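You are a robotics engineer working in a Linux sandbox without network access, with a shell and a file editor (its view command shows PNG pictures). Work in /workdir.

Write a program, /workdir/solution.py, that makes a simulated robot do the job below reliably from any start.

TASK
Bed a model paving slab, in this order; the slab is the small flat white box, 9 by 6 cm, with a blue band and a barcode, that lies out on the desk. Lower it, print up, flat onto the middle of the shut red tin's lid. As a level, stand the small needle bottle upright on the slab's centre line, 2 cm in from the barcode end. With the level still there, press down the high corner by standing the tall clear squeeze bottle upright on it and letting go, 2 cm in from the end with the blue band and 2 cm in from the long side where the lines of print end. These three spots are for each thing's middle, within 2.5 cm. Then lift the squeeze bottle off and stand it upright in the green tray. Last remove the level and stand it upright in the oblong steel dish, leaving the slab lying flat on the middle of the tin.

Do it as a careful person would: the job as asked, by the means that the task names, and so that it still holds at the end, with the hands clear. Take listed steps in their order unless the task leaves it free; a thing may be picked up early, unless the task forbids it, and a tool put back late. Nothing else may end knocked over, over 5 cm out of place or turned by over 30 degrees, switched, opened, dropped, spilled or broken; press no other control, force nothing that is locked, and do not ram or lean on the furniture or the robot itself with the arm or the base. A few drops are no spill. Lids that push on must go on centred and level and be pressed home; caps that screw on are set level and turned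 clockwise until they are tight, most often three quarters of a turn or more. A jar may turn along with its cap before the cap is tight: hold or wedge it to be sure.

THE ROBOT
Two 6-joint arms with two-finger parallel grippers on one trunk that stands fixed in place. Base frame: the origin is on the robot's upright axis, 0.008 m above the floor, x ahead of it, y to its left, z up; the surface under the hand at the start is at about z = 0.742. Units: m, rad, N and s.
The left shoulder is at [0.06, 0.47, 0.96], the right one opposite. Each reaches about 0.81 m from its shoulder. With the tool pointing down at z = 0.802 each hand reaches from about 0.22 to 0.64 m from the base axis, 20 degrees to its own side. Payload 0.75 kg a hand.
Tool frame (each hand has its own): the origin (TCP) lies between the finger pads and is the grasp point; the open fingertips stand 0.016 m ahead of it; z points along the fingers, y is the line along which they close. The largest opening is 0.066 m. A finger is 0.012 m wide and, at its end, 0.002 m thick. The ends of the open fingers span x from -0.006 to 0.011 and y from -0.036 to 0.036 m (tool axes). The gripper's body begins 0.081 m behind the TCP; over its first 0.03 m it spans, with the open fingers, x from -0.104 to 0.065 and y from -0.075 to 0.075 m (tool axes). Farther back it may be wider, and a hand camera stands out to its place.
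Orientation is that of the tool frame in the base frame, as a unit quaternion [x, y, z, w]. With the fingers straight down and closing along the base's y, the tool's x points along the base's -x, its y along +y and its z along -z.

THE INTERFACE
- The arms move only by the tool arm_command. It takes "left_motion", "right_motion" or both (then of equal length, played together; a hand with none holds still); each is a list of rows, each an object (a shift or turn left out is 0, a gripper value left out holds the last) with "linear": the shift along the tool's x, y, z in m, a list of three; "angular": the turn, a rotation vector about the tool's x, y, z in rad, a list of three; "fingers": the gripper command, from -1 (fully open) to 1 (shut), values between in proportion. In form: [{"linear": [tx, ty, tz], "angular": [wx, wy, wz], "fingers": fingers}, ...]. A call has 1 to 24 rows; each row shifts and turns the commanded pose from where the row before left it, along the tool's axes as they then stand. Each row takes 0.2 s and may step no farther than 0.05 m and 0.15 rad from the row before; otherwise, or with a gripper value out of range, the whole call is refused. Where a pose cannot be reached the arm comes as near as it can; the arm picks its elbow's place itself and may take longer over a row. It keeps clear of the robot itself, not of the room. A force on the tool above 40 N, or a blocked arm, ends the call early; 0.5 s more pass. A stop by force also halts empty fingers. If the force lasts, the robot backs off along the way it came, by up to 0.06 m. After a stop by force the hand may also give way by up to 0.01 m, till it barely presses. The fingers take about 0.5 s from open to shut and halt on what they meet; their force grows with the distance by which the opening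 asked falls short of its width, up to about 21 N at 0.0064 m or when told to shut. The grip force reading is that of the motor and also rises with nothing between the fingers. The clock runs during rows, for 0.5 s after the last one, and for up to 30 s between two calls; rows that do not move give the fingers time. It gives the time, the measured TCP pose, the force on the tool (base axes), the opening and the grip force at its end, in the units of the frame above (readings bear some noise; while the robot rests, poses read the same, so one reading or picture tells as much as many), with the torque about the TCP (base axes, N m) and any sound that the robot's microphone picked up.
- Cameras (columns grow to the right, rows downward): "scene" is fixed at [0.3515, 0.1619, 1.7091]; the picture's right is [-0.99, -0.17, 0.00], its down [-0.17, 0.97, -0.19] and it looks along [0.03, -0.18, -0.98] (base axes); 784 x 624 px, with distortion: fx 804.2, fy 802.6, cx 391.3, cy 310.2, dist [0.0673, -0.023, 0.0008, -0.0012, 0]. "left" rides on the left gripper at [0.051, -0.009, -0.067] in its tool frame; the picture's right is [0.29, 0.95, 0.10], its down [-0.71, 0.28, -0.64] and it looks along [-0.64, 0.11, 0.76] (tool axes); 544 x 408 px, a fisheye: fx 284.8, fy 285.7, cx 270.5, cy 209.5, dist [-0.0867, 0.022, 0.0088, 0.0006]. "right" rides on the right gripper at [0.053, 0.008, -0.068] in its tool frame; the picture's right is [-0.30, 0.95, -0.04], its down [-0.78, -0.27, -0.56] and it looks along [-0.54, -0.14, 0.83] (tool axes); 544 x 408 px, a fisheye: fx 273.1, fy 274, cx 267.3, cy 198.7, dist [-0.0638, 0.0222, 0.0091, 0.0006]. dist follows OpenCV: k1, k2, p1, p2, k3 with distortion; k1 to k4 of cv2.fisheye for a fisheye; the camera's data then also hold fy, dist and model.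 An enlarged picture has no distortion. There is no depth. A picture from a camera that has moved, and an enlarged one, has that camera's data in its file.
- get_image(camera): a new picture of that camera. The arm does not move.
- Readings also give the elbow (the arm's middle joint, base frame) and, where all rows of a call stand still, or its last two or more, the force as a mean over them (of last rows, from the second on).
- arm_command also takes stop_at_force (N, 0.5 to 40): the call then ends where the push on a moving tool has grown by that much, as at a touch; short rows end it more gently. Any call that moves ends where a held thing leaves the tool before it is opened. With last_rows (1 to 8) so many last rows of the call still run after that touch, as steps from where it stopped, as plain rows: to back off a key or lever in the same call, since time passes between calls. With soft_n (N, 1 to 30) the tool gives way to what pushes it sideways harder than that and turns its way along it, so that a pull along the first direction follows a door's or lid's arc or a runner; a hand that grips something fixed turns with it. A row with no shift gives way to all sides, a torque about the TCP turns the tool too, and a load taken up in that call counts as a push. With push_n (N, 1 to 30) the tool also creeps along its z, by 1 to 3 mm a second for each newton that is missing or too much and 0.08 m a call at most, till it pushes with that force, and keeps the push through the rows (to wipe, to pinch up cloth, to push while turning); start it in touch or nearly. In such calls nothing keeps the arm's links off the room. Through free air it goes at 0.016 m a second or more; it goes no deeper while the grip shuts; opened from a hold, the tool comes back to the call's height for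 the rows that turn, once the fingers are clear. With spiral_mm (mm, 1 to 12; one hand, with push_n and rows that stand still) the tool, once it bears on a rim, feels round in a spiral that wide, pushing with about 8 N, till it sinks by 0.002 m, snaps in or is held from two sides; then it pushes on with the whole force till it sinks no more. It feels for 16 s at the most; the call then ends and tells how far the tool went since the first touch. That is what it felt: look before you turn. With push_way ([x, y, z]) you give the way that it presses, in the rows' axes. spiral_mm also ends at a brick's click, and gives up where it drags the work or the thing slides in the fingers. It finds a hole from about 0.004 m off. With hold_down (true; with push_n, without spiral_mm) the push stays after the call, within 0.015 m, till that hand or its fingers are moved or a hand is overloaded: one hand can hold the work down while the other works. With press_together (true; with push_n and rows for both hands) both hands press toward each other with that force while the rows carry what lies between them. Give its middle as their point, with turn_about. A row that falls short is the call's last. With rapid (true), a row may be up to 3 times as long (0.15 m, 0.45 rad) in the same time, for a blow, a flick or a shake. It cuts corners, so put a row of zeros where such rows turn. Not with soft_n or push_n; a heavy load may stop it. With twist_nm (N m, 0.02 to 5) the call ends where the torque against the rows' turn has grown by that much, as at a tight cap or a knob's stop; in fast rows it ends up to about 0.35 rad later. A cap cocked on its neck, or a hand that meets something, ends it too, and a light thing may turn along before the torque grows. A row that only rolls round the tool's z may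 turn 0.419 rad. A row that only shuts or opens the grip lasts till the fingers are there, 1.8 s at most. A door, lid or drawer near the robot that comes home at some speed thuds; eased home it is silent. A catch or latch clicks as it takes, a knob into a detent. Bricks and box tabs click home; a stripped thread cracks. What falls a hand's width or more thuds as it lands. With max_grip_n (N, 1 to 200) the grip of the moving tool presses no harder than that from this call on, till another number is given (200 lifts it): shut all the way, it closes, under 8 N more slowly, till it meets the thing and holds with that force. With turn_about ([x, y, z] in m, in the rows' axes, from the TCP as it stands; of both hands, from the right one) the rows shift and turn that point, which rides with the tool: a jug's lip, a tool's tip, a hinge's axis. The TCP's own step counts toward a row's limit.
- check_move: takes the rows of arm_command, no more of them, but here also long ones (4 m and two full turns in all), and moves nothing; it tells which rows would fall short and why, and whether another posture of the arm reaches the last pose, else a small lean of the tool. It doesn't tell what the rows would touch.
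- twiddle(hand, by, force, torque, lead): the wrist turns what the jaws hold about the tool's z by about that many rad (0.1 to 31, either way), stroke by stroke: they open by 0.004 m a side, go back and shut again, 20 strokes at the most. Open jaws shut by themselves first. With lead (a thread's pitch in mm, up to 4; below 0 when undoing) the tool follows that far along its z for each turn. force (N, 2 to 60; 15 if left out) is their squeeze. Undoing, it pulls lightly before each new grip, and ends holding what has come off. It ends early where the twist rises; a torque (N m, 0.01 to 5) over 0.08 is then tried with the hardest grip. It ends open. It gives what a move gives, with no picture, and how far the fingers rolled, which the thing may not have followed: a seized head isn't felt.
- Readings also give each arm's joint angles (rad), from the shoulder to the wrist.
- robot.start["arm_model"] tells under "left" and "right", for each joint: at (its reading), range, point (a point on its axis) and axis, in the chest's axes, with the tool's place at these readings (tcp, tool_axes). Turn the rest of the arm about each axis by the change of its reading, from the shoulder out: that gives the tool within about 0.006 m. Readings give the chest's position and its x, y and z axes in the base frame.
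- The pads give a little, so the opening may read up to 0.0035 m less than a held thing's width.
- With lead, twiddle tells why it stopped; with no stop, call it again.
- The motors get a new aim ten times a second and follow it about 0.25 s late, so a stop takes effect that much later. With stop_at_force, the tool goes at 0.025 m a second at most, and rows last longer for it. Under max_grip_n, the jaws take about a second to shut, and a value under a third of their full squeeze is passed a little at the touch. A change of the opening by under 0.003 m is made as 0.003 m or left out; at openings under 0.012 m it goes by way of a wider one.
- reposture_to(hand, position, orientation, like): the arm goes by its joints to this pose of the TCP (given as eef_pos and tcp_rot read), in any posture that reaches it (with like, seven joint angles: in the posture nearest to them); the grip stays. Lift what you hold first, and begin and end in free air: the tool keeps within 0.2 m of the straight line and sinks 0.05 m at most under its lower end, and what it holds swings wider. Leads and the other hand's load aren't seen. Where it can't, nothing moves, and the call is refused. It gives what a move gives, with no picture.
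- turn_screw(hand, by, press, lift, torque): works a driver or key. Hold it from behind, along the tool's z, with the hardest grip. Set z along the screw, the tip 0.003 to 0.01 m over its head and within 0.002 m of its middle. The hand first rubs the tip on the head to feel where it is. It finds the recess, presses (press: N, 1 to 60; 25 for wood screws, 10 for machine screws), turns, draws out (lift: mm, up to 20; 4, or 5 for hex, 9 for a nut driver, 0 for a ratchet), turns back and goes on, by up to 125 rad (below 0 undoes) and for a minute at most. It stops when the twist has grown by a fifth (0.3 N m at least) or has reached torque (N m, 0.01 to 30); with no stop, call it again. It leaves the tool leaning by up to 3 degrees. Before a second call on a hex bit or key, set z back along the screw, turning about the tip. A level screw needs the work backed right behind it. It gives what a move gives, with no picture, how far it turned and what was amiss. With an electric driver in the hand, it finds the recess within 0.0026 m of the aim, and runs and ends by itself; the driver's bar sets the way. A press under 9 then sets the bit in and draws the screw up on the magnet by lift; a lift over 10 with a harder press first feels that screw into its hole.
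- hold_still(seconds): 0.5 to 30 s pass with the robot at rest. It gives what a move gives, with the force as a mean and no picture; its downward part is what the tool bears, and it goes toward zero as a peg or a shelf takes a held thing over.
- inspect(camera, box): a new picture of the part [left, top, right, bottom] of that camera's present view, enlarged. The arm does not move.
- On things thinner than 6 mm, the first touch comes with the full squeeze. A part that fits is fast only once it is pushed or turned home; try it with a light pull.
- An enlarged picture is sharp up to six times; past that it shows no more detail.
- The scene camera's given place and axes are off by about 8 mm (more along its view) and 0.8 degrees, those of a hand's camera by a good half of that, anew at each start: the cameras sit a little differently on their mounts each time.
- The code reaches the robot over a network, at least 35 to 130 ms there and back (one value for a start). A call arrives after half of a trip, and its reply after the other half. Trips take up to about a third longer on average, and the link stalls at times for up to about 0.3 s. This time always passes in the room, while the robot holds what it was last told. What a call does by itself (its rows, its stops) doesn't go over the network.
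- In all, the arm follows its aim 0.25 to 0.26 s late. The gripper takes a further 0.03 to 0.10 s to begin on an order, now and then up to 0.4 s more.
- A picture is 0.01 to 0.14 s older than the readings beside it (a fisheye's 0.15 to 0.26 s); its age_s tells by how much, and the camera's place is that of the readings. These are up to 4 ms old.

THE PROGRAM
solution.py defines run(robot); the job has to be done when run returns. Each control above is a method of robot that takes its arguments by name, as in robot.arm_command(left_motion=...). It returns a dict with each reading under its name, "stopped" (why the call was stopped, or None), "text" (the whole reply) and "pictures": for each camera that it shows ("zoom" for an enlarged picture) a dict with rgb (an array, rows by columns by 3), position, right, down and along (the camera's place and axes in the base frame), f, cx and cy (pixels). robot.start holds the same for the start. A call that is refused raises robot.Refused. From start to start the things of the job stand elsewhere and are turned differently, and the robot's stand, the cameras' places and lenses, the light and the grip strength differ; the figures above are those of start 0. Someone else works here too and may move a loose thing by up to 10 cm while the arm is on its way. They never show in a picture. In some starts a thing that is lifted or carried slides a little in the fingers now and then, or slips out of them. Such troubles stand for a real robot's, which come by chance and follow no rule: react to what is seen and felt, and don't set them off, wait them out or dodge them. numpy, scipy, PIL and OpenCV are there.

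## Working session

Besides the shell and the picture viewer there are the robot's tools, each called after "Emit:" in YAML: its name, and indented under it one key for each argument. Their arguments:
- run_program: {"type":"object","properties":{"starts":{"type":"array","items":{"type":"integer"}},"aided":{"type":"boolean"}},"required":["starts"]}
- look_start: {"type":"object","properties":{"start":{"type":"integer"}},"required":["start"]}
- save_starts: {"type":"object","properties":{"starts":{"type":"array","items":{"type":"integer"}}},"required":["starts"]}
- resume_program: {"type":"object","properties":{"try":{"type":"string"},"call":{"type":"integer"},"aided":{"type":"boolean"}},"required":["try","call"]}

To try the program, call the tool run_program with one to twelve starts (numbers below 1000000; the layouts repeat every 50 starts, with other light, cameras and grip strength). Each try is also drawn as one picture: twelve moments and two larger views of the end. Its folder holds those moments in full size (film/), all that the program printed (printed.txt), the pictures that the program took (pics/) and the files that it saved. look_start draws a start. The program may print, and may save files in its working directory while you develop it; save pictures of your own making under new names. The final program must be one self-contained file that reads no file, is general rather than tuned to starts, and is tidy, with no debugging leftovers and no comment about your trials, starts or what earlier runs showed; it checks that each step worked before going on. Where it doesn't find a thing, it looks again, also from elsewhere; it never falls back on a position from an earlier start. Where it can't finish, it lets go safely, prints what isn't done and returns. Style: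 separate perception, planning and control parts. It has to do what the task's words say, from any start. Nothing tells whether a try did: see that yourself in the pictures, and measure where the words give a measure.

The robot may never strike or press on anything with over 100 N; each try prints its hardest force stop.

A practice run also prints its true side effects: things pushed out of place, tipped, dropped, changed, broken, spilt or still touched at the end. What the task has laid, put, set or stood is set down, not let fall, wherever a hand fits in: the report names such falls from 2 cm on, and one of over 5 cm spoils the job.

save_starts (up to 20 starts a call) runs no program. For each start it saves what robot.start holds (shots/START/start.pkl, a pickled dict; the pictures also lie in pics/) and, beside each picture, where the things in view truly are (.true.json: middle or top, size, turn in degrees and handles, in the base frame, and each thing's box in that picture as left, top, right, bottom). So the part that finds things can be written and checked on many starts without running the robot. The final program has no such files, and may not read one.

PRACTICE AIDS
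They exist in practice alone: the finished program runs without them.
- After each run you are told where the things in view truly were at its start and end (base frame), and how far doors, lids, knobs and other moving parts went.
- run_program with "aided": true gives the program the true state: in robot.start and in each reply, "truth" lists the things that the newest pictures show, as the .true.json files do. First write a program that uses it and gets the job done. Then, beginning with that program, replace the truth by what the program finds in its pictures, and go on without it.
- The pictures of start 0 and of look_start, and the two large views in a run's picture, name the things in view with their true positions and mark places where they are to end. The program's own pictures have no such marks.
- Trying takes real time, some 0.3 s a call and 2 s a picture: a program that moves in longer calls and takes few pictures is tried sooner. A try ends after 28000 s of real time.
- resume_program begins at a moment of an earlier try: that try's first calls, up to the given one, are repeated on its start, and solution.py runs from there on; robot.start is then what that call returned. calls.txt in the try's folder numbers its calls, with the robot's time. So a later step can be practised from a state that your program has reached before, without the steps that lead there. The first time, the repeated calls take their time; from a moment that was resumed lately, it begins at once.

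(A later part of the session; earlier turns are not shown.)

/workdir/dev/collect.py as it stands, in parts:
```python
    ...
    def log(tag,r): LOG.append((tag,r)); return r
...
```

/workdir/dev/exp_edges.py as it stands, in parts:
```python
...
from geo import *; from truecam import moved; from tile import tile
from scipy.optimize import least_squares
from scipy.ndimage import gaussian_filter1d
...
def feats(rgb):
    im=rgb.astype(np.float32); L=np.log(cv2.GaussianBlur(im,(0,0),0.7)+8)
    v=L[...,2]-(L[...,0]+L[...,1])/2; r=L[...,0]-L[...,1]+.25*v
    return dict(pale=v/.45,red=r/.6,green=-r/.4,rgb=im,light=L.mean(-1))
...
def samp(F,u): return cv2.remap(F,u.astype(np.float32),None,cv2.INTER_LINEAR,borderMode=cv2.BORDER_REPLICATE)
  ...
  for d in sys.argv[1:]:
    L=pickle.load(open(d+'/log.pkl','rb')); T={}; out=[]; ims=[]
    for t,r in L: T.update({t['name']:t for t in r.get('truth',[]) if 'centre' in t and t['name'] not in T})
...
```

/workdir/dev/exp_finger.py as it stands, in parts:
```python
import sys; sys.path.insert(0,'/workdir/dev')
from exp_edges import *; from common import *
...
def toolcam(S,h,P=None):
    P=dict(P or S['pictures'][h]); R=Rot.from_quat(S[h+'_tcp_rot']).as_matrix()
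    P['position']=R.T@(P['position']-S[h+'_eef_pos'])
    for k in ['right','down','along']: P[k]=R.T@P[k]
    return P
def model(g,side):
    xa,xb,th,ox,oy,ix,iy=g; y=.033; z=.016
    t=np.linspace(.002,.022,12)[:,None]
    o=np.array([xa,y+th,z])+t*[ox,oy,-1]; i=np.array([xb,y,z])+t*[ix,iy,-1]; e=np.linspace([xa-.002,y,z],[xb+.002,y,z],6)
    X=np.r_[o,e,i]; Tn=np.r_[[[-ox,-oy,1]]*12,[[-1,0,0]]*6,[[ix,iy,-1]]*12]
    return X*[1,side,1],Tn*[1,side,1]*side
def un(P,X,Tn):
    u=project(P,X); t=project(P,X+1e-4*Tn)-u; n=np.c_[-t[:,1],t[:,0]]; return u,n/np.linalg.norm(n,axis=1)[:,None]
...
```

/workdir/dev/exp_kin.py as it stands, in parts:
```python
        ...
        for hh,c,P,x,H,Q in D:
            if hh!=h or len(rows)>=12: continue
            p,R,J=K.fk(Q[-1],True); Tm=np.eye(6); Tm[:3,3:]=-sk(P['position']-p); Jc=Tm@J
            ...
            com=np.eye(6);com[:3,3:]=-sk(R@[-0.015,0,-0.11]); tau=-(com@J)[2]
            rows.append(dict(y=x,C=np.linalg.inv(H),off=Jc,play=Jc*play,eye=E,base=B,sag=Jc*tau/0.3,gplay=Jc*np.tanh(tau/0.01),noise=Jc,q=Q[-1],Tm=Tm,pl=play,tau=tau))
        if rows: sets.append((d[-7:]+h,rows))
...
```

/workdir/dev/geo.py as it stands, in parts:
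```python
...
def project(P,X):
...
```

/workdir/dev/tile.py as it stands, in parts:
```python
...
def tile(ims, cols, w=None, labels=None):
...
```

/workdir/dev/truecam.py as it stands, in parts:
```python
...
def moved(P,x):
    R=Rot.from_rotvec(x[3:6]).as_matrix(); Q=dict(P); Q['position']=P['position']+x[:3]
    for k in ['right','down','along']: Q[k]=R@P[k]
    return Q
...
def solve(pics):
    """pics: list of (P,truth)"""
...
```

View /workdir/view/a.png

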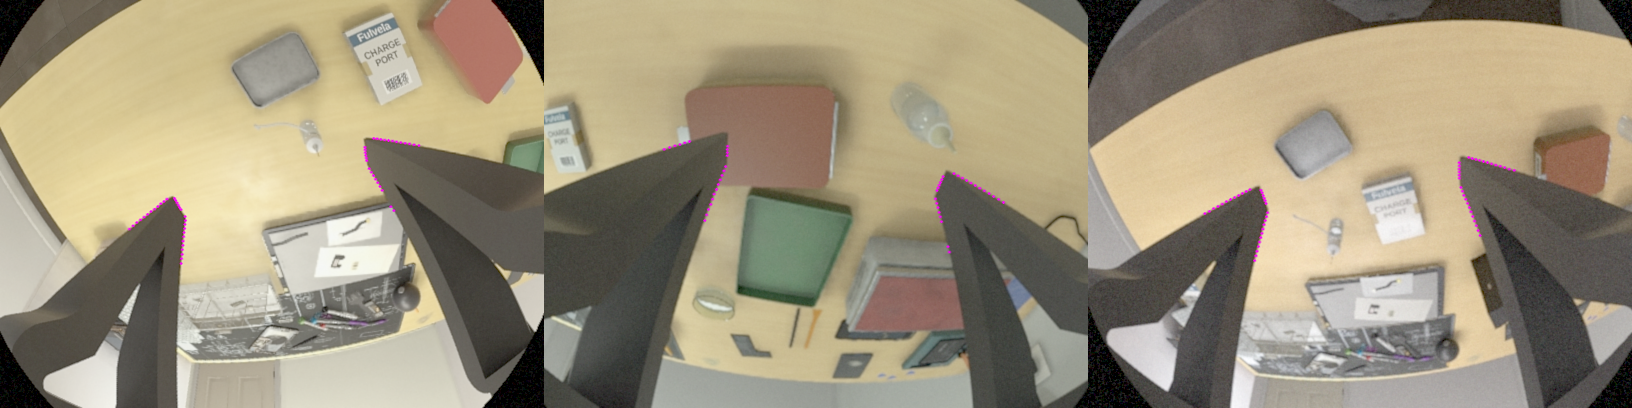

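```bash
cd /workdir && export OMP_NUM_THREADS=1; cat > /tmp/t.py <<'E'
import sys; sys.path.insert(0,'/workdir/dev')
from exp_finger import *
L=pickle.load(open('runs/004_start0/log.pkl','rb')); obs=[]
g=np.array([.0086,-.0012,.0025,.22,.38,-.25,.02])
for t,r in L:
    if t in('move','start'): c=r
    if t=='img' and 'right' in r['pictures'] and c['right_gripper_width']>.01:
        P=toolcam(c,'right',r['pictures']['right']); w=c['right_gripper_width']; Lg=feats(P['rgb'])['light']
        for side in (1,-1):
            X,Tn=model(g,side); X=X+[0,side*(w/2-.033),0]
            u,n=un(P,X,Tn); sh=np.stack(np.meshgrid(*[np.arange(-45,46,1.5)]*2),-1).reshape(-1,1,2)
            sc=np.clip(samp(Lg,u+3*n+sh)-samp(Lg,u-3*n+sh),-.6,.6).mean(1); u=u+sh[sc.argmax()]
            s=np.arange(-7,7.01,.25); f=samp(np.exp(Lg),u[:,None]+s[None,:,None]*n[:,None]); gr=gaussian_filter1d(f,3,axis=1,order=1); k=gr.argmax(1)
            obs.append((P,side,w,u+s[k][:,None]*n,n))
def res(x):
    return np.concatenate([((project(P,model(np.r_[.0086,x[4:9],0],side)[0]+[0,side*(w/2-.033+x[3]),0]-x[:3])-e)*n).sum(1)*(2 if w<.05 else 1) for P,side,w,e,n in obs]+[(x[6:7]-.22)*100])
r=least_squares(res,np.r_[0,0,0,0,g[1:6]],loss='soft_l1',x_scale='jac'); print(r.x[:6]*1e3,r.x[6:],np.median(abs(r.fun)))
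# bottles
sys.argv=['','runs/006_start0','runs/006_start3']
exec(open('/workdir/dev/exp_kin.py').read().split("from scipy.optimize")[0].replace("len(rows)>=12","False").replace("rows.append(dict(","rows.append(dict(P=P,"))
s=np.array([[9,3,3,33,30,25],[.01]*6,[4,4,5,4,4,4],[4,4,2,3,3,6],[.01]*6,[.01]*6,[1,1,1,2,2,2]])*1e-3
fix={}
for nm,rows in sets:
    r12=rows[:12]
    A=np.vstack([np.hstack([r[k] for k in keys]) for r in r12]); y=np.concatenate([r['y'] for r in r12]); pv=s[:-1].ravel()**2
    C=(A*pv)@A.T
    for i,r in enumerate(r12): C[6*i:6*i+6,6*i:6*i+6]+=r['C']*4+(r['noise']*s[-1]**2)@r['noise'].T
    th=pv*(A.T@np.linalg.solve(C,y))
    for r in rows: fix[tuple(r['P']['position'])]=np.hstack([r[k] for k in keys])@th
Z=[]
for d in sys.argv[1:]:
    L=pickle.load(open(d+'/log.pkl','rb')); T=pickle.load(open(d+'/ba.pkl','rb'))[1]
    for t,r in L:
        if t=='img' and 'name' in r: x=fix[tuple(list(r['pictures'].values())[0]['position'])]
        if t=='hzoom': Z.append((r['name'],moved(r['pictures']['zoom'],x),T))
pickle.dump(Z,open('/tmp/Z.pkl','wb'))
E
python3 /tmp/t.py; cat > /tmp/t2.py <<'E'
import sys; sys.path.insert(0,'/workdir/dev')
from exp_edges import *
Z=pickle.load(open('/tmp/Z.pkl','rb')); ims=[]
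prof={'nozzle cap':[(0,19),(57,19),(72,10),(87,10),(115,1.5)],'needle cap':[(0,10),(32,10),(40,8),(52,8),(63,2),(77,.5)]}
# tether by multi-view ridge search
zz=[(P,T,feats(P['rgb'])['pale']) for n,P,T in Z if n=='needle cap']
zz=[(P,T,np.clip(cv2.GaussianBlur(F,(0,0),3)-cv2.GaussianBlur(F,(0,0),12),0,.2)) for P,T,F in zz]
def W(T,X):
    t=T['needle cap']; return np.array(X)@Rot.from_euler('z',np.radians(t['yaw'])).as_matrix().T+[*t['centre'][:2],T['needle bottle']['foot_top_z'][0]]
teth=[]
for x in [-.012,-.02,-.03,-.04,-.05,-.056]:
    G=np.stack(np.meshgrid([x],np.arange(-.03,.03,.0005),np.arange(0,.05,.0005)),-1).reshape(-1,3)
    sc=sum(samp(F,project(P,W(T,G))[None])[0] for P,T,F in zz); teth.append(G[sc.argmax()]); print(np.round(teth[-1]*1e3,1),sc.max()/len(zz))
for n,P,T in Z[:8]:
    im=np.uint8((P['rgb'][...,::-1]/255.)**.7*255); a=np.linspace(0,6.283,24); c=T[n]['centre']
    for z,r in prof[n]:
        for u in project(P,np.c_[c[0]+r*1e-3*np.cos(a),c[1]+r*1e-3*np.sin(a),0*a+z*1e-3+T['needle bottle']['foot_top_z'][0]]): cv2.circle(im,tuple(np.int32(u*8)),10,(255,0,255),-1,cv2.LINE_AA,3)
    if n=='needle cap':
        for u in project(P,W(T,teth)): cv2.circle(im,tuple(np.int32(u*8)),14,(255,0,0),-1,cv2.LINE_AA,3)
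    ims.append(im[:,50:480])
cv2.imwrite('view/a.png',tile([ims[i] for i in (1,2,5,6)],4))
E
python3 /tmp/t2.py
```

```text
[-4.9   2.97  7.26  0.72 -1.36  2.25] [ 0.21  0.39 -0.18] 0.5211228926667915
[-12.   17.5  40.5] 0.18688697
[-20.  21.  38.] 0.19950137
[-30.   21.5  32.5] 0.20000002
[-40.  20.  27.] 0.20000002
[-50.  19.  21.] 0.20000002
[-56.   19.   15.5] 0.20000003
```

View /workdir/view/a.png

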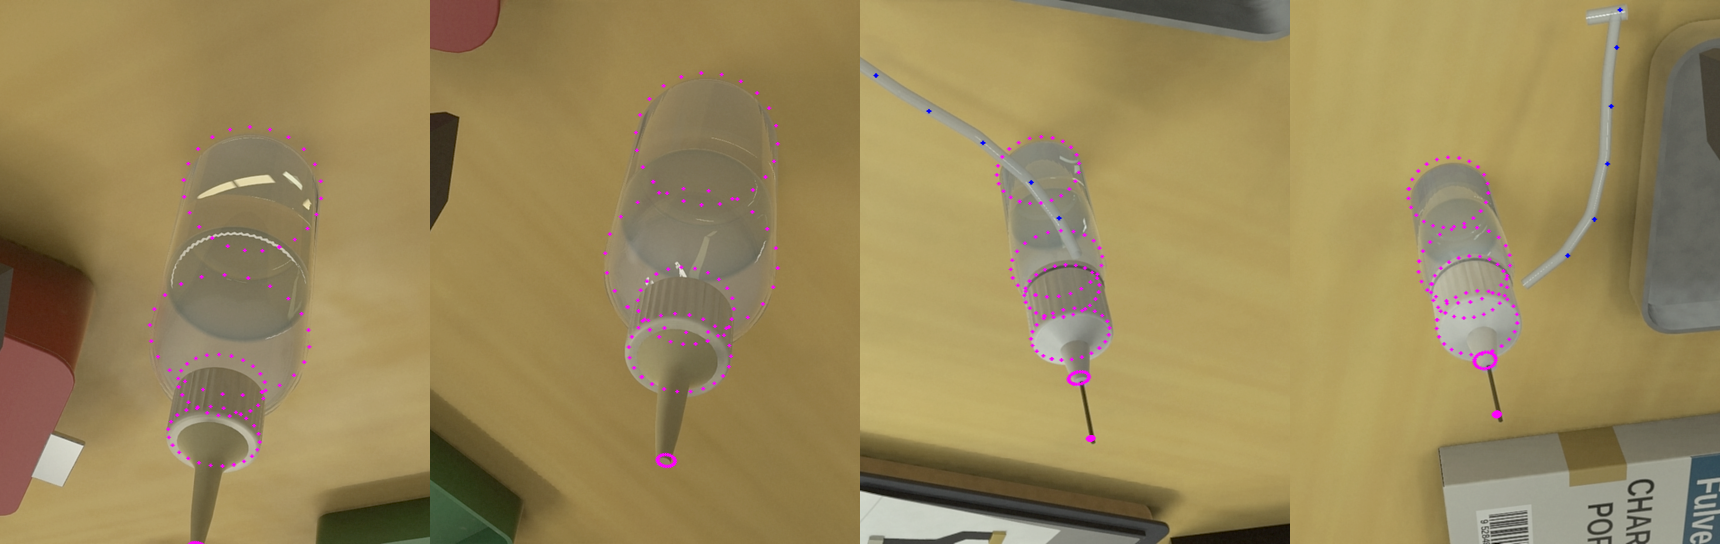

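Emit:
look_start:
  start: 27

```text
clock: 0.0
left_eef_pos: [0.3088, 0.1726, 1.0557]
left_tcp_rot: [0.001, 1.0, 0.004, -0.004]
left_ft_force: [1.0, 0.2, 1.1]
left_wrist_torque: [0.06, -0.02, 0.02]
left_gripper_width: 0.066
left_grip_force: 0.1
left_joint angles: [0.873, 0.103, 0.0, 1.457, 0.002, 1.595, 0.871]
left_elbow: [0.1181, 0.4009, 1.2521]
right_eef_pos: [0.3389, -0.102, 0.9844]
right_tcp_rot: [0.0, 1.0, -0.005, -0.004]
right_ft_force: [0.9, -0.5, -0.9]
right_wrist_torque: [0.02, -0.04, 0.01]
right_gripper_width: 0.066
right_grip_force: 0.0
right_joint angles: [0.922, 0.379, 0.0, 1.3, 0.0, 1.475, 0.922]
right_elbow: [0.1599, -0.3379, 1.2169]
chest position: [-0.0, 0.0001, 0.9601]
chest axes: [[1.0, 0.0, 0.0], [0.0, 1.0, 0.0], [0.0, 0.0, 1.0]]
pictures: runs/007_start27/pics/000_scene.png, runs/007_start27/pics/000_right.png, runs/007_start27/pics/000_left.png
```

```bash
cd /workdir && python3 -c "
import cv2,json
t=[t for t in json.load(open('shots/27/pics/000_scene.true.json'))['things'] if 'port' in t['name']][0]; print(t); b=t['box']
im=cv2.imread('runs/007_start27/pics/000_scene.png'); cv2.imwrite('view/a.png',cv2.resize(im[b[1]-10:b[3]+10,b[0]-10:b[0]+300],None,fx=3,fy=3,interpolation=cv2.INTER_CUBIC))"
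```

```text
{'name': 'boxed charge port', 'centre': [0.429, -0.04, 0.763], 'size': [0.06, 0.09, 0.016], 'yaw': 115.0, 'tilt': 0, 'foot_top_z': [0.755, 0.771], 'box': [310, 337, 372, 412]}
```

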